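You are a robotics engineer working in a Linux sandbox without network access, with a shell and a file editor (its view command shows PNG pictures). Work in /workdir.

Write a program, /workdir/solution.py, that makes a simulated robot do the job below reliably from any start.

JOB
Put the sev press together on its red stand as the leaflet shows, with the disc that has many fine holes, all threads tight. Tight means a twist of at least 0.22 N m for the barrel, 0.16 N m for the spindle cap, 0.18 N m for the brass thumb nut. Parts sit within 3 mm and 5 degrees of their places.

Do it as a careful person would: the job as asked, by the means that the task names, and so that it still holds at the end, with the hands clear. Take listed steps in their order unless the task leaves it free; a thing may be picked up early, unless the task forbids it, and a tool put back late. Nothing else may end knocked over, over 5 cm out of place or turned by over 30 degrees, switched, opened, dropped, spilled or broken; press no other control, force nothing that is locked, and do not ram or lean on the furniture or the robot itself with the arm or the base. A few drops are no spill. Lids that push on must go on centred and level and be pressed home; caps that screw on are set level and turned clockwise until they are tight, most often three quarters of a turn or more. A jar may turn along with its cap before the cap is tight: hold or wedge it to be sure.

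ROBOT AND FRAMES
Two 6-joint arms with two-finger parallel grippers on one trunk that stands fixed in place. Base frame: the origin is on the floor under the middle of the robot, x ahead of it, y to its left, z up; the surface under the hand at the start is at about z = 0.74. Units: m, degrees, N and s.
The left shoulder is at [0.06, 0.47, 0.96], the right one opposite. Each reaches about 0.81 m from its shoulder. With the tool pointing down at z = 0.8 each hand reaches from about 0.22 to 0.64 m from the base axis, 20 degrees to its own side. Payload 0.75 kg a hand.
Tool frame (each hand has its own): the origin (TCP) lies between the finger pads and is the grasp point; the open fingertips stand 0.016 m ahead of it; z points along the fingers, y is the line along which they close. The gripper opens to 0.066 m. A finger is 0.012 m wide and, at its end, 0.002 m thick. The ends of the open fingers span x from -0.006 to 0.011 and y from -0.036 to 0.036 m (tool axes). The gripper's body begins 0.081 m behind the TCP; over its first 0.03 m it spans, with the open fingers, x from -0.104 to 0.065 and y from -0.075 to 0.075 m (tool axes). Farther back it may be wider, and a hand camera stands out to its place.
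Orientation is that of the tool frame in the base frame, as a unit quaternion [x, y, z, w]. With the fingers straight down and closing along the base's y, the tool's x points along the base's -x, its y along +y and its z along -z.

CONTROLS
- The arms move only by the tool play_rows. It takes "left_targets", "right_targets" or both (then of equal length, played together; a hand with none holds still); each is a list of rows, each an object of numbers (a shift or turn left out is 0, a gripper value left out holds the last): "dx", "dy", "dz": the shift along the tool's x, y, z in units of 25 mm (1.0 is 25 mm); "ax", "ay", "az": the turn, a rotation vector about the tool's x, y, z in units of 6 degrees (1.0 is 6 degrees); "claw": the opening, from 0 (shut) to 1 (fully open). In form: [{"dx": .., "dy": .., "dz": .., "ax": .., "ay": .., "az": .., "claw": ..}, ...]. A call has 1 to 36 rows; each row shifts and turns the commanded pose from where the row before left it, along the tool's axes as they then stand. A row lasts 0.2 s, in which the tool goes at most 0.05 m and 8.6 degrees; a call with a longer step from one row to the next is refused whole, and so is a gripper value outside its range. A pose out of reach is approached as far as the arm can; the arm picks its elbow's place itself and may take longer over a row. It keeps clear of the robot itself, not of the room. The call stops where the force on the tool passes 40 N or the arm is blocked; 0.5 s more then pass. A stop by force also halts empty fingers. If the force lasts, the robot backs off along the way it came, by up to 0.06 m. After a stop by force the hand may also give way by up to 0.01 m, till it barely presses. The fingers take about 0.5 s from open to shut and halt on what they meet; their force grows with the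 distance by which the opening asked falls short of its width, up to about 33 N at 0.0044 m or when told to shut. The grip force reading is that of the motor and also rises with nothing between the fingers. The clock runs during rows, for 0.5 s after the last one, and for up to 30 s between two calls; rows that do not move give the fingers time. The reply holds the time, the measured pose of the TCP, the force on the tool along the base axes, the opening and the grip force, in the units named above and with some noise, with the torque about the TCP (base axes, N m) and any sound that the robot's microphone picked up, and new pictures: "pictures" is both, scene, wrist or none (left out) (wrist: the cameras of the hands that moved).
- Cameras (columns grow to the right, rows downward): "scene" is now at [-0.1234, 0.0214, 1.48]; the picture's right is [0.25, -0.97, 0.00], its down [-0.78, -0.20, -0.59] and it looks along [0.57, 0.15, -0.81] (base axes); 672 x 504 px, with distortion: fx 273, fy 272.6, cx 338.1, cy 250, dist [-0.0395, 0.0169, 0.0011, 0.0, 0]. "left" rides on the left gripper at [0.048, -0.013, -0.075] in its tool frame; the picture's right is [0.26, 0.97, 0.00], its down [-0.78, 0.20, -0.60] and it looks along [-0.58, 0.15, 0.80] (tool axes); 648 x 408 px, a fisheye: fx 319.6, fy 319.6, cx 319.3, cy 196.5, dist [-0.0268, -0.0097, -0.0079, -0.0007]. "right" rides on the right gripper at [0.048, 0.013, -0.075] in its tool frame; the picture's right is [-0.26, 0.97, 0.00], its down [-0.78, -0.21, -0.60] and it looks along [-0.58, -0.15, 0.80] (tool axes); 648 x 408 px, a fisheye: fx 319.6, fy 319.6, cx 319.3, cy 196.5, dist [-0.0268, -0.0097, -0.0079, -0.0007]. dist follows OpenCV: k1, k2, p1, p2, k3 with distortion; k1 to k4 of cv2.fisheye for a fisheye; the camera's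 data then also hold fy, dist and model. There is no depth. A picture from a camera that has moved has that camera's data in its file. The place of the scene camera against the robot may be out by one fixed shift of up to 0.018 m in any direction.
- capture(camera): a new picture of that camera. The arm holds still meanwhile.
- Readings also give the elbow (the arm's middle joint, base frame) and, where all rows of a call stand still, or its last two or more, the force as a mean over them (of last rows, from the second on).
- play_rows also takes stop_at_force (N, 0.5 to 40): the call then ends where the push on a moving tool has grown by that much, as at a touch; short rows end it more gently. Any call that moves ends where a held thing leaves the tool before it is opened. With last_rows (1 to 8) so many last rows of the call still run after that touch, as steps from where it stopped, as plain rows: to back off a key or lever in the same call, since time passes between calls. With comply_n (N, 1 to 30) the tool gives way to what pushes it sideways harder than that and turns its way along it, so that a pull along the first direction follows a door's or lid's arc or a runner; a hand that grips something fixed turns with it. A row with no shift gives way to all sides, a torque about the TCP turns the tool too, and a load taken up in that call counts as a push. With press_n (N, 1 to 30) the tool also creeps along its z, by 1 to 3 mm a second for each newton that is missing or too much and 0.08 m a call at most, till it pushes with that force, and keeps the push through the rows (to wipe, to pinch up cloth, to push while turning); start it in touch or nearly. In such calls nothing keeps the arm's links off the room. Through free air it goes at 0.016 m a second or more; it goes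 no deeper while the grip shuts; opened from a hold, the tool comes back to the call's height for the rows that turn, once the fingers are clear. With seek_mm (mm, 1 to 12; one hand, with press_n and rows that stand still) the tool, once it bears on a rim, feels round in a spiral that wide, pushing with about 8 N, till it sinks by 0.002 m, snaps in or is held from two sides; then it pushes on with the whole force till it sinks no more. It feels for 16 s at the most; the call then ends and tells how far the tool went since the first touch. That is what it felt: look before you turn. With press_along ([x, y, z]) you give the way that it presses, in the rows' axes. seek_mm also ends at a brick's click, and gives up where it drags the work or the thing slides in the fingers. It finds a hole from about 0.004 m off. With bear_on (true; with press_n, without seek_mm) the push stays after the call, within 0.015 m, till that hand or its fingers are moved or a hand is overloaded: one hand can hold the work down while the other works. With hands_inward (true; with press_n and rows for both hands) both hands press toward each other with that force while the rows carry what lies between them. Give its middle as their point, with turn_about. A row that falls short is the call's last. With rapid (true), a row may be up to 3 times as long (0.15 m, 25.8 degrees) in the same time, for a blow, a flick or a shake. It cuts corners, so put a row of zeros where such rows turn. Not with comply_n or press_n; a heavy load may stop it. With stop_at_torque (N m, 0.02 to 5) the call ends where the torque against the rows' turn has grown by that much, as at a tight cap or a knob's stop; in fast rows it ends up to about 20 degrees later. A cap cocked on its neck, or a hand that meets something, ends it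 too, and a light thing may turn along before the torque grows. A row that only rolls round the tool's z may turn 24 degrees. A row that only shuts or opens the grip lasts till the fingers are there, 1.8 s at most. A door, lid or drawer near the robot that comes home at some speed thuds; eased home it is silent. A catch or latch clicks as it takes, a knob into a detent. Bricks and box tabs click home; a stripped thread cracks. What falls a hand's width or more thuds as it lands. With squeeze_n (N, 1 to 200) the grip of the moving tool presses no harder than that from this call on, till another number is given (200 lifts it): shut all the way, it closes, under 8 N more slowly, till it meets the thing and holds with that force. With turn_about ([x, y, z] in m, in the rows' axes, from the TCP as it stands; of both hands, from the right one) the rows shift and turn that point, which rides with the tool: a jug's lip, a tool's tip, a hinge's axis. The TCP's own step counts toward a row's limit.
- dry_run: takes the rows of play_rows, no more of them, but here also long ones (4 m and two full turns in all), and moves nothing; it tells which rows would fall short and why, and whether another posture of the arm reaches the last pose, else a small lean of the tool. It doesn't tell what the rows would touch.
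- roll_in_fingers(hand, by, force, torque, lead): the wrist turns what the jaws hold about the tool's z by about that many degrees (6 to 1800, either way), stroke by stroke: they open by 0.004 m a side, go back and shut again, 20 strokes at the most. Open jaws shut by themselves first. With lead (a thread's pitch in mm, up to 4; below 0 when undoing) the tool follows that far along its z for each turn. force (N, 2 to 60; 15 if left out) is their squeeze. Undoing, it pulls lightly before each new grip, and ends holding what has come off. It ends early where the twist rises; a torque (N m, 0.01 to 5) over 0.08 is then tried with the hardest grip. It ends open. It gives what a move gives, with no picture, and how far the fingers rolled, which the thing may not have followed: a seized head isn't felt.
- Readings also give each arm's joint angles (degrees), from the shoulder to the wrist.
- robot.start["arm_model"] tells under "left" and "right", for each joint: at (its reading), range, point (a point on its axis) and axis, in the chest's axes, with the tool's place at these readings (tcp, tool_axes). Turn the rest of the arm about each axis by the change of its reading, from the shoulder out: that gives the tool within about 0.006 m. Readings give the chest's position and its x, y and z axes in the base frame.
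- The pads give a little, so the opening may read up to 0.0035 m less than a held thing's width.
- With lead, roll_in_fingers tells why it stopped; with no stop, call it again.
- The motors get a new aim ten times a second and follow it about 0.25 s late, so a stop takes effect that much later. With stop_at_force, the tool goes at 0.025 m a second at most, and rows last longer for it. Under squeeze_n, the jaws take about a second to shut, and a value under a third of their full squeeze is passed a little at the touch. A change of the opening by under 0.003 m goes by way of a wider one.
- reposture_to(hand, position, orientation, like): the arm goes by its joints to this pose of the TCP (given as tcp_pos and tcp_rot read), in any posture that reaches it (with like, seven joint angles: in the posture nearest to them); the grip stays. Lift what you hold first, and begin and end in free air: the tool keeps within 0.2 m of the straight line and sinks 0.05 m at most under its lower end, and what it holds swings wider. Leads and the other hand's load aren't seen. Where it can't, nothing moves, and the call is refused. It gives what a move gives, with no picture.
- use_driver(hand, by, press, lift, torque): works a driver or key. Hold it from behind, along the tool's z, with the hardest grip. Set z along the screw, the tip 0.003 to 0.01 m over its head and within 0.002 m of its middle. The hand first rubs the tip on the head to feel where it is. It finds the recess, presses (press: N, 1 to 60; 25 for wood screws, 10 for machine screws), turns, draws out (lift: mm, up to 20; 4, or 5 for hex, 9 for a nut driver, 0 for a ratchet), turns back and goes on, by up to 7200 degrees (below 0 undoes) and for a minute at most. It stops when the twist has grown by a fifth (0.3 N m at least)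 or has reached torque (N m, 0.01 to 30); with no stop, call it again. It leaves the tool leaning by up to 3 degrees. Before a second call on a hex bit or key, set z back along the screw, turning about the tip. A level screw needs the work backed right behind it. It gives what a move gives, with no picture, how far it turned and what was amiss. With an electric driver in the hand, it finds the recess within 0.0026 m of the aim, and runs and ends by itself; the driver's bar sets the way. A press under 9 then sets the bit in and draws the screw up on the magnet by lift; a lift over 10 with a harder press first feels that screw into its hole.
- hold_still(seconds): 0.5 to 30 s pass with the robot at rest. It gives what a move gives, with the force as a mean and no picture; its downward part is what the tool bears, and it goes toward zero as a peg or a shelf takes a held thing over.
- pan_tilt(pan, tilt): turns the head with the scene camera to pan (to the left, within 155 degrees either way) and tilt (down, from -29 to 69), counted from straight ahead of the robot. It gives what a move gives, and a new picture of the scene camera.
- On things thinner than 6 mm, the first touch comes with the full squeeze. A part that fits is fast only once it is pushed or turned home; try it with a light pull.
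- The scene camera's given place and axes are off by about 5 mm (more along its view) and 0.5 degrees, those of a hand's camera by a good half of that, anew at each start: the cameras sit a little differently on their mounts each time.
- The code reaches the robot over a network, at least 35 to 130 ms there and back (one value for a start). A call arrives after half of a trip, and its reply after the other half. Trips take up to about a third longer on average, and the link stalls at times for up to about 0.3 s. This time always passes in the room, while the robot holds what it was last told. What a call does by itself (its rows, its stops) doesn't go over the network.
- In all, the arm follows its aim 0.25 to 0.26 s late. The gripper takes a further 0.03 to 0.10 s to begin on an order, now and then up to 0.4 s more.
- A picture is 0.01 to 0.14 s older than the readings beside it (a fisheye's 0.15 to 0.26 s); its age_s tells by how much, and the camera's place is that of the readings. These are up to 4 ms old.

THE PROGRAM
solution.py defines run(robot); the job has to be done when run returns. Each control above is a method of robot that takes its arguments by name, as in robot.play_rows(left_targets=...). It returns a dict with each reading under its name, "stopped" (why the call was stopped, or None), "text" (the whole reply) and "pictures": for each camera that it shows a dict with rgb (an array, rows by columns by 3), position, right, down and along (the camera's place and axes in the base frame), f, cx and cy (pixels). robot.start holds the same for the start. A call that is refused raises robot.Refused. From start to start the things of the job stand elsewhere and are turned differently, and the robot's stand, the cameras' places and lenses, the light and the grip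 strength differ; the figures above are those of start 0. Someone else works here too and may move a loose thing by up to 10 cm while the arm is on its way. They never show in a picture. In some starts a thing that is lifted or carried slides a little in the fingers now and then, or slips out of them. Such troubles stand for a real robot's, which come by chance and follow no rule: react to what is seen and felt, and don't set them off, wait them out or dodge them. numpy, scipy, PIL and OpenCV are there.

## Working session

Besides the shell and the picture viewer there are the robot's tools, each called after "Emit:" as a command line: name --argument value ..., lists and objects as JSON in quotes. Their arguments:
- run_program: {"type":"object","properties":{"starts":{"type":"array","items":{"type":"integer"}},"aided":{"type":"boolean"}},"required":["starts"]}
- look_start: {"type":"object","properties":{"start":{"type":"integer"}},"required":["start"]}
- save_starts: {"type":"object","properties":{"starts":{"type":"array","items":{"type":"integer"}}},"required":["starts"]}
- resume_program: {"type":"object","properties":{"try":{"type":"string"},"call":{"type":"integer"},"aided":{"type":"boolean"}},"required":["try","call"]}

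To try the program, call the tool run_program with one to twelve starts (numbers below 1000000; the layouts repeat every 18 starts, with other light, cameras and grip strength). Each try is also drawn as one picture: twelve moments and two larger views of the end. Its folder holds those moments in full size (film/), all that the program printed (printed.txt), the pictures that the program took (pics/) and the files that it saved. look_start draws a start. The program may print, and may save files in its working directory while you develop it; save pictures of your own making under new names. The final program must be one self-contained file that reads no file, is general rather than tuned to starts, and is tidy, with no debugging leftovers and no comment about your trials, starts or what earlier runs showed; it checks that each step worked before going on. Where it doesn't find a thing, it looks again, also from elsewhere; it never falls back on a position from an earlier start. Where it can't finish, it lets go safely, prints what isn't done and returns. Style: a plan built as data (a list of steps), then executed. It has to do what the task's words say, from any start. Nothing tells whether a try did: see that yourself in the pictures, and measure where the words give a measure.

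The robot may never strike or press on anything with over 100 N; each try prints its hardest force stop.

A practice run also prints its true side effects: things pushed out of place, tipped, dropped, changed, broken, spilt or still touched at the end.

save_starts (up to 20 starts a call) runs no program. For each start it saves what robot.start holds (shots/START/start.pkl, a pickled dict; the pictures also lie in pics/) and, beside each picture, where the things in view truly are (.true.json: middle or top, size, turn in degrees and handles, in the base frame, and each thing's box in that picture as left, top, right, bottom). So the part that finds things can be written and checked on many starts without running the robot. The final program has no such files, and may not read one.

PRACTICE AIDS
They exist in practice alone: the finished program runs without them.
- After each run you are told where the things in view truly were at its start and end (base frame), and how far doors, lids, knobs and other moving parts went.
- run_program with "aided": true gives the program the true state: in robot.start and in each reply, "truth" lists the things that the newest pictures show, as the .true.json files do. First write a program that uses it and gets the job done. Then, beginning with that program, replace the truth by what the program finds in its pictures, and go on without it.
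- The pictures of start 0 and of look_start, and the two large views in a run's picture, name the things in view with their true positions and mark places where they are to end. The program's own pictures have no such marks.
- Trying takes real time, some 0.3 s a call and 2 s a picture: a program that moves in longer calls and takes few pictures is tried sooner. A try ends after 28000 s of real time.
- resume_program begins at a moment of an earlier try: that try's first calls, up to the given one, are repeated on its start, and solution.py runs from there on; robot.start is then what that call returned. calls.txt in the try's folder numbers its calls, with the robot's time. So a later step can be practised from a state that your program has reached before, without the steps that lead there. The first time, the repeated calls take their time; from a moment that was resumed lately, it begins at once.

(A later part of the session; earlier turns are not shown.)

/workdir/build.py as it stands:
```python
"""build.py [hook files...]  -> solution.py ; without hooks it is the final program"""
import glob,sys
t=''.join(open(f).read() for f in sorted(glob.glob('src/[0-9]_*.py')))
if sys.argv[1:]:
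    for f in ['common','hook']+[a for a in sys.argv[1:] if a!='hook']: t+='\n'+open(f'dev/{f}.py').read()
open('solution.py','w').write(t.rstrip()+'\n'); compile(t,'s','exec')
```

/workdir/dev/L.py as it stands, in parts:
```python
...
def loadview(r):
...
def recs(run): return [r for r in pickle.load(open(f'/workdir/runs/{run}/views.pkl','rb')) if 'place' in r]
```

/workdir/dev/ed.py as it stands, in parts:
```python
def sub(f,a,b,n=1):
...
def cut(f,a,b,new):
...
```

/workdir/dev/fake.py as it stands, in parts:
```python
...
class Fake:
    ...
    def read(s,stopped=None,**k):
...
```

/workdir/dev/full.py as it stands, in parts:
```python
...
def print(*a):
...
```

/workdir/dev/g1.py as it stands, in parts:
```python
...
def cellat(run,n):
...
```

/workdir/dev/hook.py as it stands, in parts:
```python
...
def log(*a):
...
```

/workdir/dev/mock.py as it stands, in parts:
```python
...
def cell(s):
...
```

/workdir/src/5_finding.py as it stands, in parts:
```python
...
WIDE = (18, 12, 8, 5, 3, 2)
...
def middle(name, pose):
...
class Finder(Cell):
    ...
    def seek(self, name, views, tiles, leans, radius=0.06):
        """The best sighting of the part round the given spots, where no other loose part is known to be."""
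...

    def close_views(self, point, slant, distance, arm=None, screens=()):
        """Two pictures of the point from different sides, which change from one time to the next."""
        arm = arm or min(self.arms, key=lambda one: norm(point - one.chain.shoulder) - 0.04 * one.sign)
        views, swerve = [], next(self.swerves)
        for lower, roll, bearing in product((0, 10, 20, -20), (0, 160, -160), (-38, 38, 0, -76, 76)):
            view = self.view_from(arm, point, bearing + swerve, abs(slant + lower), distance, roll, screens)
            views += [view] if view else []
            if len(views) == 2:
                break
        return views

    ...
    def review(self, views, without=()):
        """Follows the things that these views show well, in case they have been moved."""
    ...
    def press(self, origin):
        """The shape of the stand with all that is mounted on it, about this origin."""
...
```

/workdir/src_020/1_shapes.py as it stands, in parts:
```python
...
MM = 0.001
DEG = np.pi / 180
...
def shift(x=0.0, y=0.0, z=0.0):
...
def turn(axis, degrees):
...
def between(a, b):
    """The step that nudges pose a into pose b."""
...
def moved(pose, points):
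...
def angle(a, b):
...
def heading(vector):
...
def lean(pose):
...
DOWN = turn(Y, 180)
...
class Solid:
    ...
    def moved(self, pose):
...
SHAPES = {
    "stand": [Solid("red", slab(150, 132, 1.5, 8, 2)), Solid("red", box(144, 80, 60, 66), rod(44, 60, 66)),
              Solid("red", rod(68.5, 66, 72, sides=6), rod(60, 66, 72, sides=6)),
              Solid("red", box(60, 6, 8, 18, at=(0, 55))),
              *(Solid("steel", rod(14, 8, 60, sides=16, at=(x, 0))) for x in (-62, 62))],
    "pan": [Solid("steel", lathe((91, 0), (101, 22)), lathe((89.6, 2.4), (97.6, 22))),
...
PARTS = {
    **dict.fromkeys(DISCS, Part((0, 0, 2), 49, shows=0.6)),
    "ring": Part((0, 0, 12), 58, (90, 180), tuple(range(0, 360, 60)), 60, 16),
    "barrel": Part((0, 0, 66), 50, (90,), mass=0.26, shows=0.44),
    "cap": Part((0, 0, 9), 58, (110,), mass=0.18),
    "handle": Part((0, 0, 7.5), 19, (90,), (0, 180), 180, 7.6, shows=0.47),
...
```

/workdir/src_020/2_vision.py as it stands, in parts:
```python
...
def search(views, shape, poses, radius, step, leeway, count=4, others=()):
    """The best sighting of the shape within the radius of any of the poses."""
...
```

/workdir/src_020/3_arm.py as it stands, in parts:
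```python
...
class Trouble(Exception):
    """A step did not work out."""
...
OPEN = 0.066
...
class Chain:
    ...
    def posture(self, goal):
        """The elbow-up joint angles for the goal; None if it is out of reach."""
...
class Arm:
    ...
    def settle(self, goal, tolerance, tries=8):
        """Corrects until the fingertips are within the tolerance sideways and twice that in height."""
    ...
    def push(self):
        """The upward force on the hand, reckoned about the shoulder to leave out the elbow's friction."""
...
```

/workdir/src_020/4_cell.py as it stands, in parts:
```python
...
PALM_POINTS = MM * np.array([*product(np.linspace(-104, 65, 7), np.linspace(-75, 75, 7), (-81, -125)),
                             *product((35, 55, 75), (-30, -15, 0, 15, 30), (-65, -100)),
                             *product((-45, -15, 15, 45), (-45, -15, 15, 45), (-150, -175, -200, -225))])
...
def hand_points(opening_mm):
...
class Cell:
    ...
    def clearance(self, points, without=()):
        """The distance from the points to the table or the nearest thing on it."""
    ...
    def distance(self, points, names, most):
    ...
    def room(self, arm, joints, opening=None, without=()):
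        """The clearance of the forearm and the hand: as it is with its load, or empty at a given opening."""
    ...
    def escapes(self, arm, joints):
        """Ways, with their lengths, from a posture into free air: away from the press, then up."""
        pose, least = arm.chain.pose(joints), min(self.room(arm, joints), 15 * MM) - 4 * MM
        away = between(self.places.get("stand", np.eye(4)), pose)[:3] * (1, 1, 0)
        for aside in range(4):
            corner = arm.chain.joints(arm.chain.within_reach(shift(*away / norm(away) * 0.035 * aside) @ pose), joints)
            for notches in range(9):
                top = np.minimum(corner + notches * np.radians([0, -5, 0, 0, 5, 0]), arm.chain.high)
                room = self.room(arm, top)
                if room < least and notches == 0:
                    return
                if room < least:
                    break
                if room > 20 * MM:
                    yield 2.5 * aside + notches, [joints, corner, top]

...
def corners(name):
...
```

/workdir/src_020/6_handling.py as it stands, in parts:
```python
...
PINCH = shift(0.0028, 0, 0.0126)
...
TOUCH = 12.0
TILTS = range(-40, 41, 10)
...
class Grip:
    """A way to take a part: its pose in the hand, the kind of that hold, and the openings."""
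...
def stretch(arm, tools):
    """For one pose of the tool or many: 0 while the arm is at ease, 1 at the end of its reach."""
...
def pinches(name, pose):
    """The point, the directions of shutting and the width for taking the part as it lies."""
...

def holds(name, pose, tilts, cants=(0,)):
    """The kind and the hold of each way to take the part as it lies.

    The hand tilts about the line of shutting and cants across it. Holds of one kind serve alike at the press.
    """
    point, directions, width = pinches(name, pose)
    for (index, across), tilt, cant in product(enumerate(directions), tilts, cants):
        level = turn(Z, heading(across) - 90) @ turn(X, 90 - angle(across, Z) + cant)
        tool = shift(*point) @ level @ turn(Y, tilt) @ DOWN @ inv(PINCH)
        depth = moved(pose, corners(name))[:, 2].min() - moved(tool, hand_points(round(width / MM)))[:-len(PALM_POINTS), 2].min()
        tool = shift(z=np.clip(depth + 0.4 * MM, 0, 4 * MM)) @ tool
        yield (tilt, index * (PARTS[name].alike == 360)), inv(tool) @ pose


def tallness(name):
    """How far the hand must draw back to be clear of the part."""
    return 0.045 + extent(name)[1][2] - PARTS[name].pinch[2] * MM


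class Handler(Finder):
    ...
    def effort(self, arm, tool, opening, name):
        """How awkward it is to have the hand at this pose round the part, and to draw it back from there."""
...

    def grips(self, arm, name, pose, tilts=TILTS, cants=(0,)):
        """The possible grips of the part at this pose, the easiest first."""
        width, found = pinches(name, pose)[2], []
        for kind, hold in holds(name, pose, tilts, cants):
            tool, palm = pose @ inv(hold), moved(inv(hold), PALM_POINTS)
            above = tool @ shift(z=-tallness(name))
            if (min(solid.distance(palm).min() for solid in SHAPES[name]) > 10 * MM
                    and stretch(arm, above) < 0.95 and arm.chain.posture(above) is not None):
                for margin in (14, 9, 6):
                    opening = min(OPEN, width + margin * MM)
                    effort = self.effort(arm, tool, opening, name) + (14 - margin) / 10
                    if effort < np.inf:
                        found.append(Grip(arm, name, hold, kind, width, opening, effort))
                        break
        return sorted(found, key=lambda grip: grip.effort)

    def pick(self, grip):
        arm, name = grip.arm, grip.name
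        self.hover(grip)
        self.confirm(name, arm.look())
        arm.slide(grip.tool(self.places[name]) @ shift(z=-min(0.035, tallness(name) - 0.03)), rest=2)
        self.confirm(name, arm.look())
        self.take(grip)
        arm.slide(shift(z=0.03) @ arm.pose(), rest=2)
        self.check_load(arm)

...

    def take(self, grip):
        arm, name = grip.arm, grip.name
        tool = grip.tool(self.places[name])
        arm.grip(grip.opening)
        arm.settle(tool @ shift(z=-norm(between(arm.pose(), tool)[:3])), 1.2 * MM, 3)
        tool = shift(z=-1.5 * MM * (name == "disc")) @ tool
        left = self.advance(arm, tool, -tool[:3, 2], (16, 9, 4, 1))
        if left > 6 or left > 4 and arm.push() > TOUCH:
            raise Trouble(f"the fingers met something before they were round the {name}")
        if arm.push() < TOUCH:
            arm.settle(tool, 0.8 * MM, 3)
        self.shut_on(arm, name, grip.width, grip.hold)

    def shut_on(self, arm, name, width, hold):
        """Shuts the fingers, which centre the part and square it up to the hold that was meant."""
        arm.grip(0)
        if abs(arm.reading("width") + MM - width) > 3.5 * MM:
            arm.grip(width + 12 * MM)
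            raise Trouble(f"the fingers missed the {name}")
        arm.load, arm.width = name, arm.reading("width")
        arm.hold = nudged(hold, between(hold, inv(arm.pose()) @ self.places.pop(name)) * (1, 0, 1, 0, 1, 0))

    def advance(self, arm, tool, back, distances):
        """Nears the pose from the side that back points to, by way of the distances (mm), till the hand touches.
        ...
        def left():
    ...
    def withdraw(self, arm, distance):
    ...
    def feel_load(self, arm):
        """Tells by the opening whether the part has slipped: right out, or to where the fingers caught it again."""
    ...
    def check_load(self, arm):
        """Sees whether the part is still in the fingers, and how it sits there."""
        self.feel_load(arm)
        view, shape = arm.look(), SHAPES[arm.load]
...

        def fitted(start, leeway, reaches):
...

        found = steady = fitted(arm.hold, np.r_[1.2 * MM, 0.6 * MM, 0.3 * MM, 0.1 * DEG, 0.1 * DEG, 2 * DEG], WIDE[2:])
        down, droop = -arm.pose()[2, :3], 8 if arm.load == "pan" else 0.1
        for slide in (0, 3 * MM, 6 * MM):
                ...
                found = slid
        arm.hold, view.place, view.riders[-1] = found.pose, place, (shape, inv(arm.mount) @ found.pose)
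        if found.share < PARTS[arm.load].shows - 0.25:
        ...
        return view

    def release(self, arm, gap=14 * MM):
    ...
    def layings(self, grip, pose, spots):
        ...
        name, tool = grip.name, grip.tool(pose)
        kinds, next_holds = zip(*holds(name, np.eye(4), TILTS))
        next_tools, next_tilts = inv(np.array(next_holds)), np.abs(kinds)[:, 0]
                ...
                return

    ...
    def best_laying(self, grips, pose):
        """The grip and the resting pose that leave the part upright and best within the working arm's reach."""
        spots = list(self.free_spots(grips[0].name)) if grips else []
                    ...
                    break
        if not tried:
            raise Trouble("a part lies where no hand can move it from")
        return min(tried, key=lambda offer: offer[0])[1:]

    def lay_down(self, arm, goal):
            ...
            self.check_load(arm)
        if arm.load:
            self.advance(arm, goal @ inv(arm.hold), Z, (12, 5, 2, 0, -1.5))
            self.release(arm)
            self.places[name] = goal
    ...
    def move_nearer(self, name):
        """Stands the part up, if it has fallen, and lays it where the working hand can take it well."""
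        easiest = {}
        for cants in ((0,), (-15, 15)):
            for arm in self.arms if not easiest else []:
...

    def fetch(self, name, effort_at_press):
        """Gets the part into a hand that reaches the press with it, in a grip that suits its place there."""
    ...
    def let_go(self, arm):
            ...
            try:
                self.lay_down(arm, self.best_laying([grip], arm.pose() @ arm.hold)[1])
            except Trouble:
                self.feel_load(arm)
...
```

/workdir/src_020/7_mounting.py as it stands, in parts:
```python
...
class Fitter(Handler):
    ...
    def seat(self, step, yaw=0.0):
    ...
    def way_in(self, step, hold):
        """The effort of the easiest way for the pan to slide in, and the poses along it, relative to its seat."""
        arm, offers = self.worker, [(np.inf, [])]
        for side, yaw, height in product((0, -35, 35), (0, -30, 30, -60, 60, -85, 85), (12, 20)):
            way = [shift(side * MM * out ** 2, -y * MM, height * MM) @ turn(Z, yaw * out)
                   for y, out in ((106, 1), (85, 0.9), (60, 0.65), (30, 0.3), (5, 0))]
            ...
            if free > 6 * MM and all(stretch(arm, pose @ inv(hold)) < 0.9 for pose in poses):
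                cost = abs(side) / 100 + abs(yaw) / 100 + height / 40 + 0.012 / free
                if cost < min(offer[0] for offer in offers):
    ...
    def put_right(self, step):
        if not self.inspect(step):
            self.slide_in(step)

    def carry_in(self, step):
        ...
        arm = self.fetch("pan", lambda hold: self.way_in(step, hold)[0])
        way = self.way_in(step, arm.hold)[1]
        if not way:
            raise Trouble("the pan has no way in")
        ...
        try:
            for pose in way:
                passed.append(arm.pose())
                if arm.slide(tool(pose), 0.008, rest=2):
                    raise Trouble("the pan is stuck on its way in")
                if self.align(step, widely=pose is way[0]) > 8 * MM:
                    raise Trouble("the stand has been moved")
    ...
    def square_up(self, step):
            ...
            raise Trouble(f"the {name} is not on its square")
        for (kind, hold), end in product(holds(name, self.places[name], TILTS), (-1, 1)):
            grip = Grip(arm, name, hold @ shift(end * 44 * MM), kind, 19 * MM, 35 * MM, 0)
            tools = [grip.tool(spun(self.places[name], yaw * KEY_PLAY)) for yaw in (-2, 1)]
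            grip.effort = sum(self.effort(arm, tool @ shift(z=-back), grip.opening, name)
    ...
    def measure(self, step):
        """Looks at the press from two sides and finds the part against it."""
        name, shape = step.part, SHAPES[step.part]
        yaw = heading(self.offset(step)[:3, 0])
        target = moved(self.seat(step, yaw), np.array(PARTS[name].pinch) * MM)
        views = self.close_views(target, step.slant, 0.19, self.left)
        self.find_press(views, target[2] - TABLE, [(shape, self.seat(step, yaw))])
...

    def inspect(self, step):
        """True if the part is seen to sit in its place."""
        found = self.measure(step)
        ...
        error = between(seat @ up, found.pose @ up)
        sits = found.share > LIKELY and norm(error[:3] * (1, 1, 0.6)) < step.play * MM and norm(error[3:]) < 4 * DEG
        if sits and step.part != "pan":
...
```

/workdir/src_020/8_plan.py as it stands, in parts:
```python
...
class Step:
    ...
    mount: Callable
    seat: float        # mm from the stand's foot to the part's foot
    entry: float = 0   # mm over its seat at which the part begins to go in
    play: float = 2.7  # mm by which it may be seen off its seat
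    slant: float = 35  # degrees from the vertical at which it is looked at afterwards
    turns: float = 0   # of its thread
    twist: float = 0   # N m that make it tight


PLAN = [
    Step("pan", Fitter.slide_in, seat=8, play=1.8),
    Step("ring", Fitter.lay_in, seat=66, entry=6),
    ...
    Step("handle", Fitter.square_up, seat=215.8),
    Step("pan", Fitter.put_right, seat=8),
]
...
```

```bash
cd /workdir && cat > dev/inhand.py <<'E'
import glob,re,numpy as np,sys
D={}
for f in sorted(glob.glob('/workdir/runs/0*/log.txt')):
    run=f.split('/')[-2]
    if run<sys.argv[1]: continue
    first=None; kind=None
    for l in open(f):
        if 'PICK' in l: first=None; kind=l.split('tilt ')[1].split(')')[0]+')'
        m=re.search(r'^(\d+) .*inhand (\w+) \[(.*?)\|.*\] ([\d.]+) \(([-\d.]+) ([-\d.]+) ([-\d.]+) y\S+ l([\d.]+)\) true \(([-\d.]+) ([-\d.]+) ([-\d.]+) y\S+ t(\d+)',l)
        if m:
            s=float(m[4]); first=first or s
            e=np.array([float(m[5+i])-float(m[9+i]) for i in range(3)]); dl=abs(float(m[8])-int(m[12]))
            near=np.hypot(float(m[5]),float(m[6]))<120
            bad=dl>6 or near and (np.hypot(*e[:2])>4 or abs(e[2])>6)
            D.setdefault(m[2],[]).append((s,s/first,bad,run[4:],m[1],e.round(),dl,kind,m[3]))
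for k,v in D.items():
    g=np.array([x[:2] for x in v if not x[2]])
    print(k,len(g),'share',np.percentile(g[:,0],[0,2,10,50]).round(2),'ratio',np.percentile(g[:,1],[0,2,10]).round(2))
    for x in v:
        if x[2]: print('    BAD %.2f %.2f'%x[:2],*x[3:6],'%.0f'%x[6],*x[7:])
E
python3 dev/inhand.py 017; for r in runs/01[7-9]_* runs/02*; do echo $r $(grep -m1 "PICK left pan" $r/log.txt | cut -d' ' -f7,8,10) $(grep -A22 -m1 "PICK left pan" $r/log.txt | grep " press 1" | awk '{print $5}'); done | cut -c6-
```

```text
pan 128 share [0.31 0.4  0.5  0.67] ratio [0.38 0.6  0.73]
    BAD 0.56 0.97 start42 83 [ 1.  5. 20.] 2 (0, 0) -3.6 -0.3 -0.6 
    BAD 0.74 1.28 start42 85 [ 1. -2. 11.] 1 (0, 0) 4.7 0.2 7.0 
    BAD 0.43 1.00 start47 113 [8. 0. 7.] 6 (10, 0) 0.3 -0.1 0.0 
    BAD 0.49 1.14 start47 115 [ 0. -9.  7.] 5 (10, 0) 0.5 -0.2 0.2 
    BAD 0.43 1.00 start47 117 [ 1. -9.  6.] 7 (10, 0) 0.6 0.0 0.1 
    BAD 0.45 1.05 start47 119 [ 0. -9.  8.] 7 (10, 0) 0.0 0.2 0.0 
    BAD 0.54 1.00 start47 159 [-2. -4. 23.] 12 (0, 0) 0.1 -0.3 -0.2 
    BAD 0.57 1.06 start47 161 [ 1.  3. 24.] 13 (0, 0) -0.5 -0.0 3.7 
    BAD 0.50 0.93 start47 163 [ 1.  3. 22.] 13 (0, 0) -0.0 0.2 -0.0 
    BAD 0.43 0.80 start47 165 [-0.  3. 22.] 13 (0, 0) -0.0 0.2 -0.0 
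    BAD 0.55 1.02 start47 167 [ 0.  4. 22.] 13 (0, 0) -0.0 0.1 0.0 
    BAD 0.64 1.19 start47 169 [-0.  2. 19.] 10 (0, 0) 0.7 0.0 3.1 
    BAD 0.52 0.96 start47 171 [-0.  3. 16.] 10 (0, 0) 0.1 0.2 -0.1 
    BAD 0.49 0.61 start55 87 [ 0.  4. 32.] 19 (0, 1) -0.4 0.2 6.3 
    BAD 0.38 0.47 start55 89 [ 1. 12. 60.] 35 (0, 1) 0.4 -1.0 0.0 
    BAD 0.35 0.44 start55 91 [ 1. 37. 21.] 14 (0, 1) -1.0 0.1 -0.1 
    BAD 0.35 0.44 start55 93 [-3. 72. 20.] 15 (0, 1) -0.4 0.2 -0.1 
    BAD 0.34 0.42 start55 102 [ 22. 126. -10.] 12 (0, 1) 0.2 0.3 14.4 
    BAD 0.85 1.02 start62 88 [-4.  2.  4.] 2 (0, 1) -0.0 -0.2 -0.0 
    BAD 0.87 1.05 start62 92 [-4.  2.  3.] 2 (0, 1) -0.0 -0.0 0.0 
ring 80 share [0.35 0.36 0.46 0.6 ] ratio [0.83 0.84 0.9 ]
disc 68 share [0.37 0.44 0.59 0.76] ratio [0.45 0.56 0.69]
barrel 75 share [0.27 0.33 0.38 0.45] ratio [0.5  0.65 0.87]
    BAD 0.33 0.80 start52 276 [4. 5. 2.] 2 (0, 0) 6.3 -0.8 -2.4 
    BAD 0.33 0.80 start52 278 [2. 4. 3.] 2 (0, 0) -0.1 -0.3 0.0 
    BAD 0.38 0.58 start63 281 [5. 1. 4.] 1 (-30, 0) 1.9 0.3 0.1 
    BAD 0.44 0.68 start63 283 [5. 1. 3.] 1 (-30, 0) 0.3 -0.1 0.0 
piston 72 share [0.47 0.5  0.58 0.72] ratio [0.68 0.71 0.79]
cap 77 share [0.34 0.37 0.43 0.56] ratio [0.8  0.82 0.89]
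    BAD 0.33 0.59 start62 500 [ 3. -3.  4.] 4 (-10, 0) 0.3 -0.1 0.3 
    BAD 0.34 0.61 start62 502 [ 3. -3.  4.] 2 (-10, 0) -0.0 0.1 0.1 
handle 52 share [0.41 0.46 0.49 0.57] ratio [0.61 0.65 0.73]
    BAD 0.67 1.00 start47 1034 [1. 2. 9.] 8 (30, 0) -0.5 0.2 0.2 
    BAD 0.52 1.04 start62 633 [ 1.  5. -2.] 3 (-20, 0) -0.2 0.1 -0.2 
    BAD 0.52 1.04 start62 635 [-0.  5. -2.] 2 (-20, 0) 0.1 -0.0 -0.1 
    BAD 0.61 1.00 start62 785 [-1.  1. 11.] 0 (0, 0) -0.3 -0.2 -0.1 
nut 55 share [0.3  0.34 0.4  0.53] ratio [0.64 0.67 0.8 ]
    BAD 0.57 1.00 start42 615 [ 0.  1. 18.] 4 (40, 0) -1.2 0.2 -0.2 
    BAD 0.47 1.00 start38 926 [-0.  2. -1.] 8 (-30, 0) -0.3 0.4 -0.0 
    BAD 0.50 1.06 start38 928 [-0.  1.  1.] 9 (-30, 0) -0.1 -0.5 0.0 
    BAD 0.45 0.96 start38 930 [-0.  2.  1.] 10 (-30, 0) 0.1 -0.1 -0.0 
    BAD 0.53 0.87 start67 735 [-2. -0.  1.] 6 (30, 0) -0.2 0.0 -0.0 
017_start41 (0, 0) 0.19 0.89/25 0.81/81 0.68/104 0.78/98 0.74/96 0.67/151
017_start42 (0, 0) 0.28 0.84/21 0.71/54 0.78/120 0.79/100 0.80/115 0.65/165
017_start43 (0, 0) 0.11 0.79/33 0.71/78 0.63/83 0.80/64 0.64/115 0.65/165
017_start50 (0, 0) 0.14 0.62/25 0.84/102 0.77/89 0.67/98 0.65/116 0.74/165
017_start51 (-10, 1) 0.13 0.00/0 0.00/0 0.00/0 0.00/0 0.87/58 0.61/191
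017_start52 (0, 0) 0.13 0.76/31 0.75/94 0.81/85 0.70/91 0.81/112 0.83/159
018_start38 (0, 0) 0.18 0.87/45 0.76/118 0.82/104 0.81/93 0.79/118 0.81/161
018_start39 (0, 0) 0.26 0.76/25 0.64/110 0.77/109 0.78/97 0.80/116 0.65/160
018_start40 (0, 1) 0.00 0.94/29
018_start47 (0, 1) 0.00 0.86/28 0.62/32 0.63/36
018_start48 (0, 1) 0.01 0.00/0 0.00/0 0.00/0 0.00/0 0.77/46 0.68/166
018_start52 (0, 0) 0.13 0.81/30 0.80/90 0.83/86 0.66/88 0.80/113 0.84/164
019_start14
019_start15
019_start16
019_start3
019_start5
019_start6
020_start54 (0, 1) 0.08 0.00/0 0.00/0 0.00/0 0.00/0 0.79/47 0.81/171
020_start55 (0, 1) 0.05 0.00/0 0.00/0 0.00/0 0.00/0 0.00/47
020_start62 (0, 1) 0.00 0.00/0 0.00/0 0.00/0 0.00/0 0.65/60 0.63/201
020_start63 (0, 0) 0.07 0.48/26 0.79/97 0.78/86 0.59/88 0.68/120 0.58/165
020_start64 (0, 0) 0.11 0.80/122 0.60/113 0.70/107 0.79/65 0.72/118 0.47/154
020_start67 (-10, 1) 0.16 0.00/0 0.00/0 0.23/5 0.26/10 0.88/44 0.67/178
020_start71 (0, 1) 0.10 0.71/139 0.63/98 0.69/110 0.78/92 0.62/86 0.84/199
```

```bash
cd /workdir && export OPENBLAS_NUM_THREADS=1 && cat > /tmp/t6.py <<'E'
exec(open('/workdir/dev/mock.py').read().split("if __name__")[0])
exec(open('/workdir/dev/g1.py').read().split("\n",2)[2])
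run,n='020_start64',668
R_=recs(run); c=cellat(run,n); vs=[loadview(r) for r in R_ if r['n']<=n][-2:]
p=[p for k,p in vs[-1].rec['items'] if k=='handle'][0]
c.review(vs,['handle']); c.places.pop('handle')
f=c.seek('handle',vs,[middle('handle',p)],(0,),.03); c.places['handle']=P=f.pose
print(P[:3,3],heading(P[:3,0]),lean(P))
for arm in c.arms:
    for off in (0,-24,24,-46,46):
        ok=[]
        for kind,hold in holds('handle',P,(-46,*TILTS,46),(0,-15,15,-30,30)):
            tool=P@inv(hold@shift(off*MM)); e=c.effort(arm,tool,.028,'handle')
            if e<9e9: ok.append((round(e,1),kind[0],round(lean(tool@DOWN))))
        print(arm.side,off,sorted(ok)[:4])
for s in range(18):
    c=cell(s); S=c.places['stand'][:3,3]; sh=c.left.chain.shoulder; out=[]
    for k in PARTS:
        if k in c.places:
            m=middle(k,c.places[k]); d=(m-sh)[:2]; u=d/norm(d); e=(S-sh)[:2]
            lat=abs(u[0]*e[1]-u[1]*e[0]); beyond=norm(d)-e@u
            dist=lat if beyond>0 else norm((m-S)[:2])
            if dist<.15: out.append('%s lat%.0f bey%.0f'%(k,lat*1e3,beyond*1e3))
    print(s,S[:2].round(2),out)
E
python3 /tmp/t6.py
```

```text
[0.5408 0.0798 0.745 ] 65.88857074040824 4.00370865168355
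left 0 [(np.float64(2.7), 10, 18)]
left -24 []
left 24 []
left -46 []
left 46 [(np.float64(1.1), 0, 15), (np.float64(1.9), -10, 18), (np.float64(2.0), 10, 31), (np.float64(2.3), 0, 30)]
right 0 []
right -24 []
right 24 []
right -46 []
right 46 [(np.float64(1.5), -40, 40), (np.float64(1.5), 30, 33), (np.float64(1.7), -30, 33), (np.float64(1.8), 40, 40)]
0 [0.49 0.26] ['barrel lat132 bey147']
1 [0.34 0.07] ['ring lat56 bey157', 'barrel lat118 bey407', 'cap lat6 bey371', 'handle lat93 bey239', 'piston lat53 bey421', 'nut lat107 bey314']
2 [0.52 0.14] ['barrel lat139 bey121', 'piston lat126 bey324']
3 [0.47 0.07] ['barrel lat79 bey166', 'piston lat80 bey339']
4 [0.49 0.06] ['ring lat140 bey87', 'piston lat82 bey255']
5 [0.43 0.19] ['ring lat119 bey90', 'barrel lat77 bey289', 'nut lat80 bey-72']
6 [0.48 0.17] []
7 [0.44 0.22] ['cap lat133 bey328']
8 [0.44 0.17] ['ring lat147 bey178', 'barrel lat59 bey158', 'piston lat146 bey385', 'nut lat65 bey273']
9 [0.39 0.1 ] ['spare disc lat105 bey-104', 'ring lat75 bey195', 'barrel lat19 bey373', 'cap lat102 bey469', 'handle lat143 bey98', 'piston lat79 bey91']
10 [0.44 0.2 ] ['ring lat80 bey-118', 'cap lat108 bey233', 'handle lat30 bey164', 'piston lat97 bey327']
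11 [0.48 0.07] ['barrel lat85 bey293']
12 [0.43 0.06] ['ring lat113 bey-85', 'barrel lat74 bey145', 'cap lat121 bey227', 'nut lat112 bey82']
13 [0.37 0.17] ['ring lat55 bey173', 'barrel lat136 bey396', 'cap lat22 bey390', 'piston lat130 bey299', 'nut lat33 bey146']
14 [0.47 0.18] ['ring lat139 bey119', 'barrel lat107 bey182', 'nut lat126 bey-45']
15 [0.36 0.22] ['ring lat94 bey136', 'cap lat140 bey281', 'piston lat61 bey339', 'nut lat143 bey402']
16 [0.38 0.22] ['ring lat61 bey303', 'cap lat115 bey307', 'handle lat124 bey202', 'piston lat64 bey197', 'nut lat140 bey408']
17 [0.44 0.2 ] ['ring lat127 bey149', 'barrel lat91 bey362', 'piston lat70 bey103']
```

```bash
cd /workdir && export OPENBLAS_NUM_THREADS=1 && python3 - <<'E'
exec(open('/workdir/dev/ed.py').read())
sub('src/4_cell.py','''        """Ways, with their lengths, from a posture into free air: away from the press, then up."""
        pose, least = arm.chain.pose(joints), min(self.room(arm, joints), 15 * MM) - 4 * MM
        away = between(self.places.get("stand", np.eye(4)), pose)[:3] * (1, 1, 0)
''','''        """Ways, with their lengths, from a posture into free air: away from the press, but no farther out, then up."""
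        pose, least = arm.chain.pose(joints), min(self.room(arm, joints), 15 * MM) - 4 * MM
        away = between(self.places.get("stand", np.eye(4)), pose)[:3] * (1, 1, 0)
        outward = turn(Z, heading(pose[:3, 3] - arm.chain.shoulder))[:3, 0]
        away -= max(0, away @ outward) * outward
''')
H='src/6_handling.py'
cut(H,'def holds(','def tallness','''def holds(name, pose, tilts=TILTS, cants=(0,), ends=(0,)):
    """The kind and the hold of each way to take the part as it lies.

    The hand tilts about the line of shutting and cants across it; it can take the handle by its ends, -1 and 1.
    Holds of one kind serve alike at the press.
    """
    point, directions, width = pinches(name, pose)
    finger_points = hand_points(round(width / MM))[:-len(PALM_POINTS)]
    for (index, across), tilt, cant, end in product(enumerate(directions), tilts, cants, ends):
        level = turn(Z, heading(across) - 90) @ turn(X, 90 - angle(across, Z) + cant)
        tool = shift(*point + end * 44 * MM * pose[:3, 0]) @ level @ turn(Y, tilt) @ DOWN @ inv(PINCH)
        depth = moved(pose, corners(name))[:, 2].min() - moved(tool, finger_points)[:, 2].min()
        tool = shift(z=np.clip(depth + 0.4 * MM, 0, 4 * MM)) @ tool
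        yield (tilt, index * (PARTS[name].alike == 360)), inv(tool) @ pose


''')
cut(H,'    def grips(','    def pick(','''    def margin(self, tool, name, width):
        """By how many mm the fingers open wider than the part, to go down the middle of the gaps beside it."""
        def free(margin):
            return self.clearance(moved(tool, hand_points(round(width / MM) + margin)), [name]) > 0

        return max([10, *takewhile(free, range(8, 29, 4))]) / 2

    def grips(self, arm, name, pose, *ways):
        """The possible grips of the part at this pose, the easiest first."""
        width, found = pinches(name, pose)[2], []
        for kind, hold in holds(name, pose, *ways):
            tool, palm = pose @ inv(hold), moved(inv(hold), PALM_POINTS)
            above = tool @ shift(z=-tallness(name))
            if (min(solid.distance(palm).min() for solid in SHAPES[name]) > 10 * MM
                    and stretch(arm, above) < 0.95 and arm.chain.posture(above) is not None):
                margin = self.margin(tool, name, width)
                opening = min(OPEN, width + margin * MM)
                effort = self.effort(arm, tool, opening, name) + (14 - margin) / 10
                found += [Grip(arm, name, hold, kind, width, opening, effort)] if effort < np.inf else []
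        return sorted(found, key=lambda grip: grip.effort)

''')
cut(H,'    def take(','    def shut_on(','''    def take(self, grip):
        """Lowers the fingers round the part, a little to one side if they land on something, and shuts them."""
        arm, name = grip.arm, grip.name
        aim = shift(z=-1.5 * MM * (name == "disc")) @ grip.tool(self.places[name])
        arm.grip(grip.opening)
        for aside in (0, 2, -2):
            tool = aim @ shift(y=aside * MM)
            arm.settle(tool @ shift(z=(inv(tool) @ arm.pose())[2, 3] - 2 * abs(aside) * MM), MM, 4)
            left = self.advance(arm, tool, -tool[:3, 2], (16, 11, 7, 4, 1))
            if left < (4 if arm.push() > TOUCH else 6):
                if arm.push() < TOUCH:
                    arm.settle(tool, 0.8 * MM, 3)
                self.shut_on(arm, name, grip.width, grip.hold)
                return
        raise Trouble(f"the fingers met something before they were round the {name}")

''')
cut(H,'        down, droop = ','        arm.hold, view.place, view.riders','''        down, lopsided = -arm.pose()[2, :3], abs(arm.hold[0, 3]) > 0.03 and arm.load in ("pan", "handle")
        leeway = np.r_[0.5 * MM, 0.3 * MM, 3 * MM, 0.1 * DEG, (8 if lopsided else 0.1) * DEG, 0.5 * DEG]
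        for slide, droop in product((0, 3 * MM, 6 * MM), (0, 15, 30) if lopsided else (0,)):
            sag = PINCH @ turn(Y, -np.copysign(droop, arm.hold[0, 3])) @ inv(PINCH) @ shift(*slide * down)
            slid = fitted(sag @ arm.hold, leeway, WIDE)
            sunk = between(arm.hold, slid.pose)[:3] @ down
            if sunk > MM and slid.share > max(found.share, steady.share + 0.12) and slid.seen > steady.seen:
                found = slid
''')
sub(H,'''        """The grip and the resting pose that leave the part upright and best within the working arm's reach."""''',
'''        """The grip and the resting pose, if any, that leave the part upright and best within the working arm's reach."""''')
sub(H,'''        if not tried:
            raise Trouble("a part lies where no hand can move it from")
        return min(tried, key=lambda offer: offer[0])[1:]
''','''        return min(tried, key=lambda offer: offer[0], default=(np.inf, None, None))[1:]
''')
cut(H,'        easiest = {}\n','    def fetch(','''        for ways in ([], [(-15, 0, 15), (-1, 0, 1) if name == "handle" else (0,)]):
            easiest = {}
            for arm in self.arms:
                for grip in self.grips(arm, name, self.places[name], (-46, *TILTS, 46), *ways):
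                    easiest.setdefault((arm, grip.kind, round(grip.hold[0, 2]), round(grip.hold[1, 2])), grip)
            grip, goal = self.best_laying(list(easiest.values()), self.places[name])
            if grip:
                self.pick(grip)
                self.lay_down(grip.arm, goal)
                return
        raise Trouble(f"the {name} lies where no hand can move it from")

''')
cut(H,'''            try:
                self.lay_down(arm, self.best_laying''','        if arm.load:\n            self.release(arm)\n            self.withdraw(arm, 0.1)','''            grip, goal = self.best_laying([grip], arm.pose() @ arm.hold)
            with suppress(Trouble):
                if grip:
                    self.lay_down(arm, goal)
            self.feel_load(arm)
            self.advance(arm, arm.pose(), Z, range(-5, -300, -5) if arm.load else ())
''')
sub(H,'holds(name, np.eye(4), TILTS)','holds(name, np.eye(4))',0)
M='src/7_mounting.py'
sub(M,'holds(name, np.eye(4), TILTS)','holds(name, np.eye(4))',0)
sub(M,'''        for (kind, hold), end in product(holds(name, self.places[name], TILTS), (-1, 1)):
            grip = Grip(arm, name, hold @ shift(end * 44 * MM), kind, 19 * MM, 35 * MM, 0)
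''','''        for kind, hold in holds(name, self.places[name], ends=(-1, 1)):
            grip = Grip(arm, name, hold, kind, 19 * MM, 35 * MM, 0)
''')
sub(M,'''        arm, offers = self.worker, [(np.inf, [])]
        for side''','''        arm, offers = self.worker, [(np.inf, [])]
        blind = hold[0, 3] > 0  # the camera then has the stand behind it
        for side''')
sub(M,'''height / 40 + 0.012 / free''','''height / 40 + 0.012 / free + 1.5 * blind''')
sub(M,'''        way = self.way_in(step, arm.hold)[1]
''','''        hold, way = arm.hold, self.way_in(step, arm.hold)[1]
''')
sub(M,'''            for pose in way:
                passed.append(arm.pose())
''','''            for pose in way:
                if norm(between(hold, arm.hold)[:3]) > 6 * MM:
                    raise Trouble("the pan has slid in the fingers")
                passed.append(arm.pose())
''')
sub(M,'''        target = moved(self.seat(step, yaw), np.array(PARTS[name].pinch) * MM)
''','''        target = moved(self.seat(step), PARTS[name].pinch[2] * MM * Z)
''')
E
grep -n "def carry_out" -A22 src/7_mounting.py | head -5; dev/lg.sh 020_start71 85 135 130 | grep -i "measure\|PICK\|PRINT"; grep -h "MEASURE pan" runs/01[7-9]*/log.txt runs/02*/log.txt | awk '{print $1,$5,$6,$7,$8,$9,"|",$11,$12,$13,$14}' | tr '\n' ';' | cut -c1-3500
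```

```text
387:    def carry_out(self, step):
388-        """Does the step and checks it, beginning anew after any trouble."""
389-        self.mounted = [name for name in self.mounted if name != step.part]
390-        for attempt in range(8):
391-            try:
118 MEASURE pan .75/87 (-1.5 .8 7 y1.7) true (1.2 -.6 8 y0 t0)
118 PRINT Trouble: the pan doesn't sit right; trying again.
128 MEASURE pan .77/69 (1.6 1.3 6.8 y-.3) true (1.2 -.6 8 y0 t0)
128 PICK left pan tilt (0, 1) eff .01 open 32 (440.8 199.9 746.6 y91.9)
105 0.59/146 (1.4 2.2 7.7 y-1.2 | true (0.0 1.5 8.0;115 0.71/145 (-0.5 2.9 6.6 y0.4 | true (0.0 1.5 8.0;144 0.60/151 (1.2 -0.2 7.7 y-1.7 | true (0.4 -1.5 8.0;106 0.70/163 (0.2 -1.0 6.9 y-0.3 | true (-0.2 -1.1 8.0;171 0.68/176 (-0.5 -1.0 7.7 y0.3 | true (-0.7 -1.5 8.0;134 0.55/187 (-0.6 -0.5 7.7 y-0.5 | true (-0.2 -1.6 8.0;109 0.77/68 (1.7 -0.0 7.2 y0.4 | true (1.3 0.2 8.0;109 0.63/162 (-1.0 -0.0 6.9 y0.7 | true (0.1 -0.7 8.0;112 0.62/158 (1.9 -1.8 7.6 y0.2 | true (1.9 -2.4 8.0;122 0.58/194 (1.4 -1.9 7.8 y0.5 | true (1.9 -2.4 8.0;144 0.63/156 (0.9 1.1 7.5 y0.2 | true (0.8 0.5 8.0;112 0.65/151 (-0.2 1.3 6.5 y0.0 | true (-0.5 0.2 8.0;162 0.68/85 (1.8 -0.3 6.6 y-1.0 | true (0.8 -0.5 8.0;172 0.69/88 (1.1 -0.1 6.7 y-0.5 | true (0.8 -0.5 8.0;204 0.69/89 (1.1 0.2 6.8 y-0.6 | true (-0.6 0.5 8.0;184 0.68/166 (-0.2 -1.1 7.1 y0.6 | true (1.4 -1.6 8.0;109 0.54/168 (0.9 1.0 8.3 y-0.4 | true (0.2 0.5 8.0;110 0.53/197 (-0.2 -0.2 7.9 y-0.3 | true (0.1 -0.7 8.0;108 0.63/156 (0.9 -0.6 9.2 y0.5 | true (0.7 -0.8 8.0;160 0.54/177 (0.3 -1.5 8.3 y1.5 | true (0.2 -1.2 8.0;1007 0.53/105 (0.1 -0.6 7.8 y2.0 | true (0.6 -1.2 8.0;1011 0.65/103 (0.4 -1.3 8.3 y1.1 | true (0.6 -1.2 8.0;113 0.56/194 (1.7 -0.9 8.1 y-0.2 | true (1.1 -1.8 8.0;123 0.64/159 (0.1 -0.4 7.0 y1.1 | true (1.1 -1.8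 8.0;148 0.63/157 (1.0 0.1 7.6 y-0.3 | true (2.1 -0.5 8.0;1118 0.66/116 (1.7 0.3 7.5 y-0.8 | true (1.2 -0.8 8.0;1122 0.51/146 (1.5 0.1 8.1 y-0.8 | true (1.2 -0.8 8.0;113 0.50/155 (0.0 0.2 6.9 y0.3 | true (-0.2 -0.5 8.0;1106 0.47/108 (0.1 0.1 7.2 y-0.9 | true (0.3 -0.5 8.0;1110 0.49/117 (0.5 -0.2 8.0 y-0.2 | true (0.3 -0.5 8.0;107 0.82/86 (-1.7 1.1 6.3 y1.1 | true (-0.4 0.4 8.0;117 0.87/65 (-0.7 1.9 6.8 y0.4 | true (-0.4 0.4 8.0;144 0.83/91 (-0.1 -0.7 6.4 y0.3 | true (1.1 -0.5 8.0;117 0.69/71 (1.2 0.0 6.7 y0.1 | true (0.9 -0.8 8.0;937 0.85/48 (2.1 0.1 7.2 y-0.5 | true (0.9 -0.8 8.0;941 0.80/46 (1.9 0.1 7.4 y-0.3 | true (0.9 -0.8 8.0;118 0.75/87 (-1.5 0.8 7.0 y1.7 | true (1.2 -0.6 8.0;128 0.77/69 (1.6 1.3 6.8 y-0.3 | true (1.2 -0.6 8.0;156 0.74/92 (-2.6 -0.2 6.9 y1.8 | true (-0.3 -1.5 8.0;166 0.70/71 (-0.4 -0.8 5.9 y0.5 | true (-0.3 -1.5 8.0;193 0.75/87 (-2.3 1.3 6.9 y1.9 | true (-0.2 0.5 8.0;
```

```bash
cd /workdir && export OPENBLAS_NUM_THREADS=1 && python3 - <<'E'
exec(open('/workdir/dev/ed.py').read())
F='src/5_finding.py'
sub(F,'''    def close_views(self, point, slant, distance, arm=None, screens=()):
        """Two pictures of the point from different sides, which change from one time to the next."""''','''    def close_views(self, point, slant, distance, arm=None, count=2, screens=()):
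        """Pictures of the point from different sides, which change from one time to the next."""''')
sub(F,'''            if len(views) == 2:''','''            if len(views) == count:''')
M='src/7_mounting.py'
sub(M,'''views = self.close_views(target, step.slant, 0.19, self.left)''','''views = self.close_views(target, step.slant, 0.19, self.left, step.views)''')
sub(M,'''"""Looks at the press from two sides and finds the part against it."""''','''"""Looks at the press from several sides and finds the part against it."""''')
sub(M,'''    def inspect(self, step):
        """True if the part is seen to sit in its place."""''','''    def inspect(self, step, play=PLAY):
        """True if the part is seen to sit within the play (mm) of its place."""''')
sub(M,'''< step.play * MM and''','''< play * MM and''')
sub(M,'''                    if not self.inspect(step):
                        raise Trouble(f"the {step.part} doesn't sit right")''','''                    if not self.inspect(step, min(PLAY, step.play + 0.4 * attempt)):
                        raise Trouble(f"the {step.part} doesn't sit right")''')
sub(M,'''FELT = ''','''PLAY = 2.8       # mm by which a part may be seen off its seat
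FELT = ''')
P='src/8_plan.py'
cut(P,'    seat: float ','\n\nPLAN','''    seat: float         # mm from the stand's foot to the part's foot
    entry: float = 0    # mm over its seat at which the part begins to go in
    turns: float = 0    # of its thread
    twist: float = 0    # N m that make it tight
    views: int = 2      # pictures in which it is checked afterwards
    slant: float = 35   # degrees from the vertical at which they are taken
    play: float = PLAY  # mm off its seat from which a first mounting is done over
''')
sub(P,'''seat=8, play=1.8)''','''seat=8, views=4, play=1.8)''')
sub(P,'''Fitter.put_right, seat=8)''','''Fitter.put_right, seat=8, views=3)''')
E
grep -h WOUND runs/020_*/log.txt | cut -d' ' -f4-9,10- | cut -c1-105 | awk '{print}' | head -100
```

```text
barrel 1080 0.40 l1 g32 dw0.0 s169 23:30 20:30 28:28 40:27 44:27
barrel 1093 0.43 l1 g34 dw0.0 s169 8:27 14:27 43:26 47:26
cap 1056 0.30 l0 g33 dw0.0 s169 22:-173 30:-173 24:-173 23:-175 25:-176 35:-176
cap 1072 0.31 l0 g33 dw0.0 s169 16:-176 19:-177 31:-178 31:-178
barrel 1086 0.31 l0 g29 dw-0.6 s-71 9:-165 15:-165 19:-167 26:-168 32:-169 31:-170 26:-170 21:-170 1:-170
barrel 1107 0.36 l0 g30 dw-0.4 s-71 5:-170 8:-170 12:-170 36:-170 40:-170
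cap 1067 0.30 l0 g30 dw0.3 s-71 9:-70 9:-70 10:-72 11:-74 14:-75 19:-76 19:-78 26:-80 22:-81 23:-83 27:-8
cap 1099 0.47 l0 g30 dw0.0 s-71 5:-90 18:-90 47:-90 48:-90
nut 2175 0.29 l0 g30 dw0.3 s-71 13:162 10:162 14:160 17:159 20:157 18:156 21:155 21:153 30:153 22:153 29:
nut 2203 0.25 l1 g30 dw0.1 s-71 19:151 17:150 25:150 31:149 16:149 21:149 18:149 18:148
nut 2212 0.16 l0 g30 dw-0.2 s-71 12:148 16:148 19:148 12:148 15:148 11:148 11:148
nut 2222 0.31 l0 g30 dw0.2 s-71 9:148 5:148 -2:148 4:148 10:148 17:148 18:147 29:147 28:147 23:146 31:146
barrel 1085 0.38 l1 g32 dw-0.2 s-111 38:-125 43:-125
barrel 1095 0.49 l1 g33 dw0.0 s-111 13:-125 17:-125 49:-126 55:-126
cap 1059 0.35 l0 g31 dw-0.7 s-111 19:-11 15:-11 25:-13 22:-14 24:-16 28:-16 22:-15 28:-16 29:-16 29:-16 2
cap 1081 0.32 l0 g33 dw0.0 s-111 6:-18 14:-18 32:-19 26:-19 32:-20
nut 2149 0.31 l0 g33 dw0.0 s-111 12:-31 8:-32 13:-33 9:-35 15:-37 12:-38 19:-40 21:-42 23:-43 28:-45 28:-
nut 2182 0.33 l0 g33 dw0.0 s-111 3:-47 12:-48 31:-48 24:-49 34:-49 27:-50 33:-51
barrel 1084 0.36 l0 g32 dw-0.4 s178 30:-63 26:-63 35:-64 34:-65 33:-65 39:-66 36:-66
barrel 1097 0.38 l1 g33 dw0.0 s178 15:-66 19:-66 34:-67 45:-68 38:-68
cap 1047 0.31 l0 g34 dw0.0 s177 13:51 11:51 14:49 16:47 15:46 21:43 23:42 20:40 19:38 24:36 24:35 27:34 3
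cap 1078 0.30 l0 g33 dw0.0 s177 18:31 28:31 30:31 31:31
nut 2156 0.33 l0 g33 dw0.0 s177 12:122 4:122 9:120 13:118 17:117 18:115 24:113 25:112 22:111 23:109 26:10
nut 2193 0.32 l0 g33 dw0.1 s177 20:103 14:103 30:103 31:102 29:103 32:103 27:102 30:102 33:101 28:101 28:
barrel 1020 0.11 l1 g23 dw0.0 s85 11:105 10:105 -0:103 3:101 11:99 5:97 5:95 -3:93 4:92
barrel 1044 0.03 l0 g22 dw0.0 s85 3:91 2:91 4:89 2:87 1:85 3:83 -0:81
barrel 1084 0.39 l0 g23 dw0.0 s85 19:42 22:41 32:40 41:39 39:39
barrel 1097 0.37 l1 g24 dw0.0 s85 15:39 32:39 35:39 37:39 39:38
cap 1060 0.29 l0 g23 dw0.0 s85 14:124 12:124 21:123 21:121 24:119 26:118 27:117 29:116 25:116 28:114 29:1
cap 1081 0.41 l0 g22 dw-0.2 s85 8:115 5:115 18:115 21:115 30:113 24:113 26:111 46:111 41:111
barrel 1079 0.46 l0 g33 dw0.0 s17 10:137 16:136 13:136 21:134 30:132 33:131 49:131 46:131
barrel 1096 0.51 l0 g33 dw0.0 s17 19:131 19:131 52:130 51:130
cap 1050 0.29 l0 g33 dw0.0 s17 15:29 13:29 9:27 21:26 11:25 18:22 27:21 28:20 23:20 31:18 27:18 23:17 29:
cap 1075 0.33 l0 g34 dw0.0 s17 15:15 15:15 28:14 25:13 34:12 23:13 33:11
nut 2172 0.35 l0 g33 dw0.2 s17 12:150 17:149 23:147 25:146 22:145 25:144 24:144 24:143 25:142 32:141 28:1
nut 2201 0.32 l1 g33 dw0.0 s17 10:138 24:138 39:137 32:136
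```

```bash
cd /workdir && export OPENBLAS_NUM_THREADS=1 && (timeout 550 python3 dev/mock.py 0 1 2 3 4 5 6 7 8 > /tmp/m0 2>&1 & timeout 550 python3 dev/mock.py 9 10 11 12 13 14 15 16 17 > /tmp/m1 2>&1; wait); cat /tmp/m0 /tmp/m1 | sed 's/ring.*| handle/handle/; s/| nut.*//' | cut -c1-200; grep -c FAIL /tmp/m0 /tmp/m1
```

```text
0 28s  | pan L0/.1 =1.3 w0,0 | handle L-10/2.1 >(.50,.52,l0) L0/.0 =.1 
1 50s  | pan L0/.2 =1.0 w0,0 | handle R0/.0 >(.36,-.09,l0) L-20/1.2 =.2 
2 27s noleaf | pan L0/.2 =1.5 w0,0 | handle R-20/.3 >(.39,.03,l0) L-20/.4 =.4 
3 34s noleaf | pan L0/.3 =1.5 w0,0 | handle R-20/.4 >(.32,.09,l0) L-20/.4 =.4 
4 31s  | pan L0/.0 >(.34,.03,l0) R-20/.2 =2.3 w35,0 | handle L-40/1.1 =.9 
5 27s  | pan L0/.2 =1.7 w0,0 | handle R0/.0 >(.35,-.03,l0) L0/.7 =.0 
6 30s  | pan L0/.3 =.9 w0,0 | handle L-10/.1 =.1 
7 28s  | pan FAIL no hand gets the pan to its place | handle L-10/.4 =.1 
8 37s  | pan L0/.3 =.9 w0,0 | handle L-20/.4 =.2 
9 44s  | pan L0/.1 =1.9 w-35,0 | handle L-10/.1 =.1 
10 40s  | pan L0/.1 =2.3 w0,85 | handle L0/1.5 >(.48,.42,l0) L0/.0 =.0 
11 33s  | pan L0/.3 =1.5 w0,0 | handle R-20/.4 >(.33,.10,l0) L20/.2 =.8 
12 38s  | pan L0/.3 =1.5 w0,0 | handle R0/.0 >(.27,-.02,l0) L-10/.1 =.7 
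13 41s  | pan L10/.1 =2.1 w-35,0 | handle L20/2.7 >(.47,.43,l0) L0/.0 =.0 
14 20s  | pan L0/.1 =1.0 w0,0 | handle L-10/.3 =.1 
15 46s  | pan L10/.2 =1.8 w0,-30 | handle L0/.0 =.0 
16 48s  | pan L0/.1 =.9 w0,0 | handle L-10/.4 =.1 
17 37s  | pan L0/.1 =2.0 w0,85 | handle R0/.9 >(.45,-.05,l50) R-10/.2 >(.42,-.03,l0) L-20/.5 =.2 
/tmp/m0:1
/tmp/m1:0
```

```bash
cd /workdir && python3 build.py full && python3 -c "import ast;ast.parse(open('solution.py').read())"
```

```text
(no output)
```

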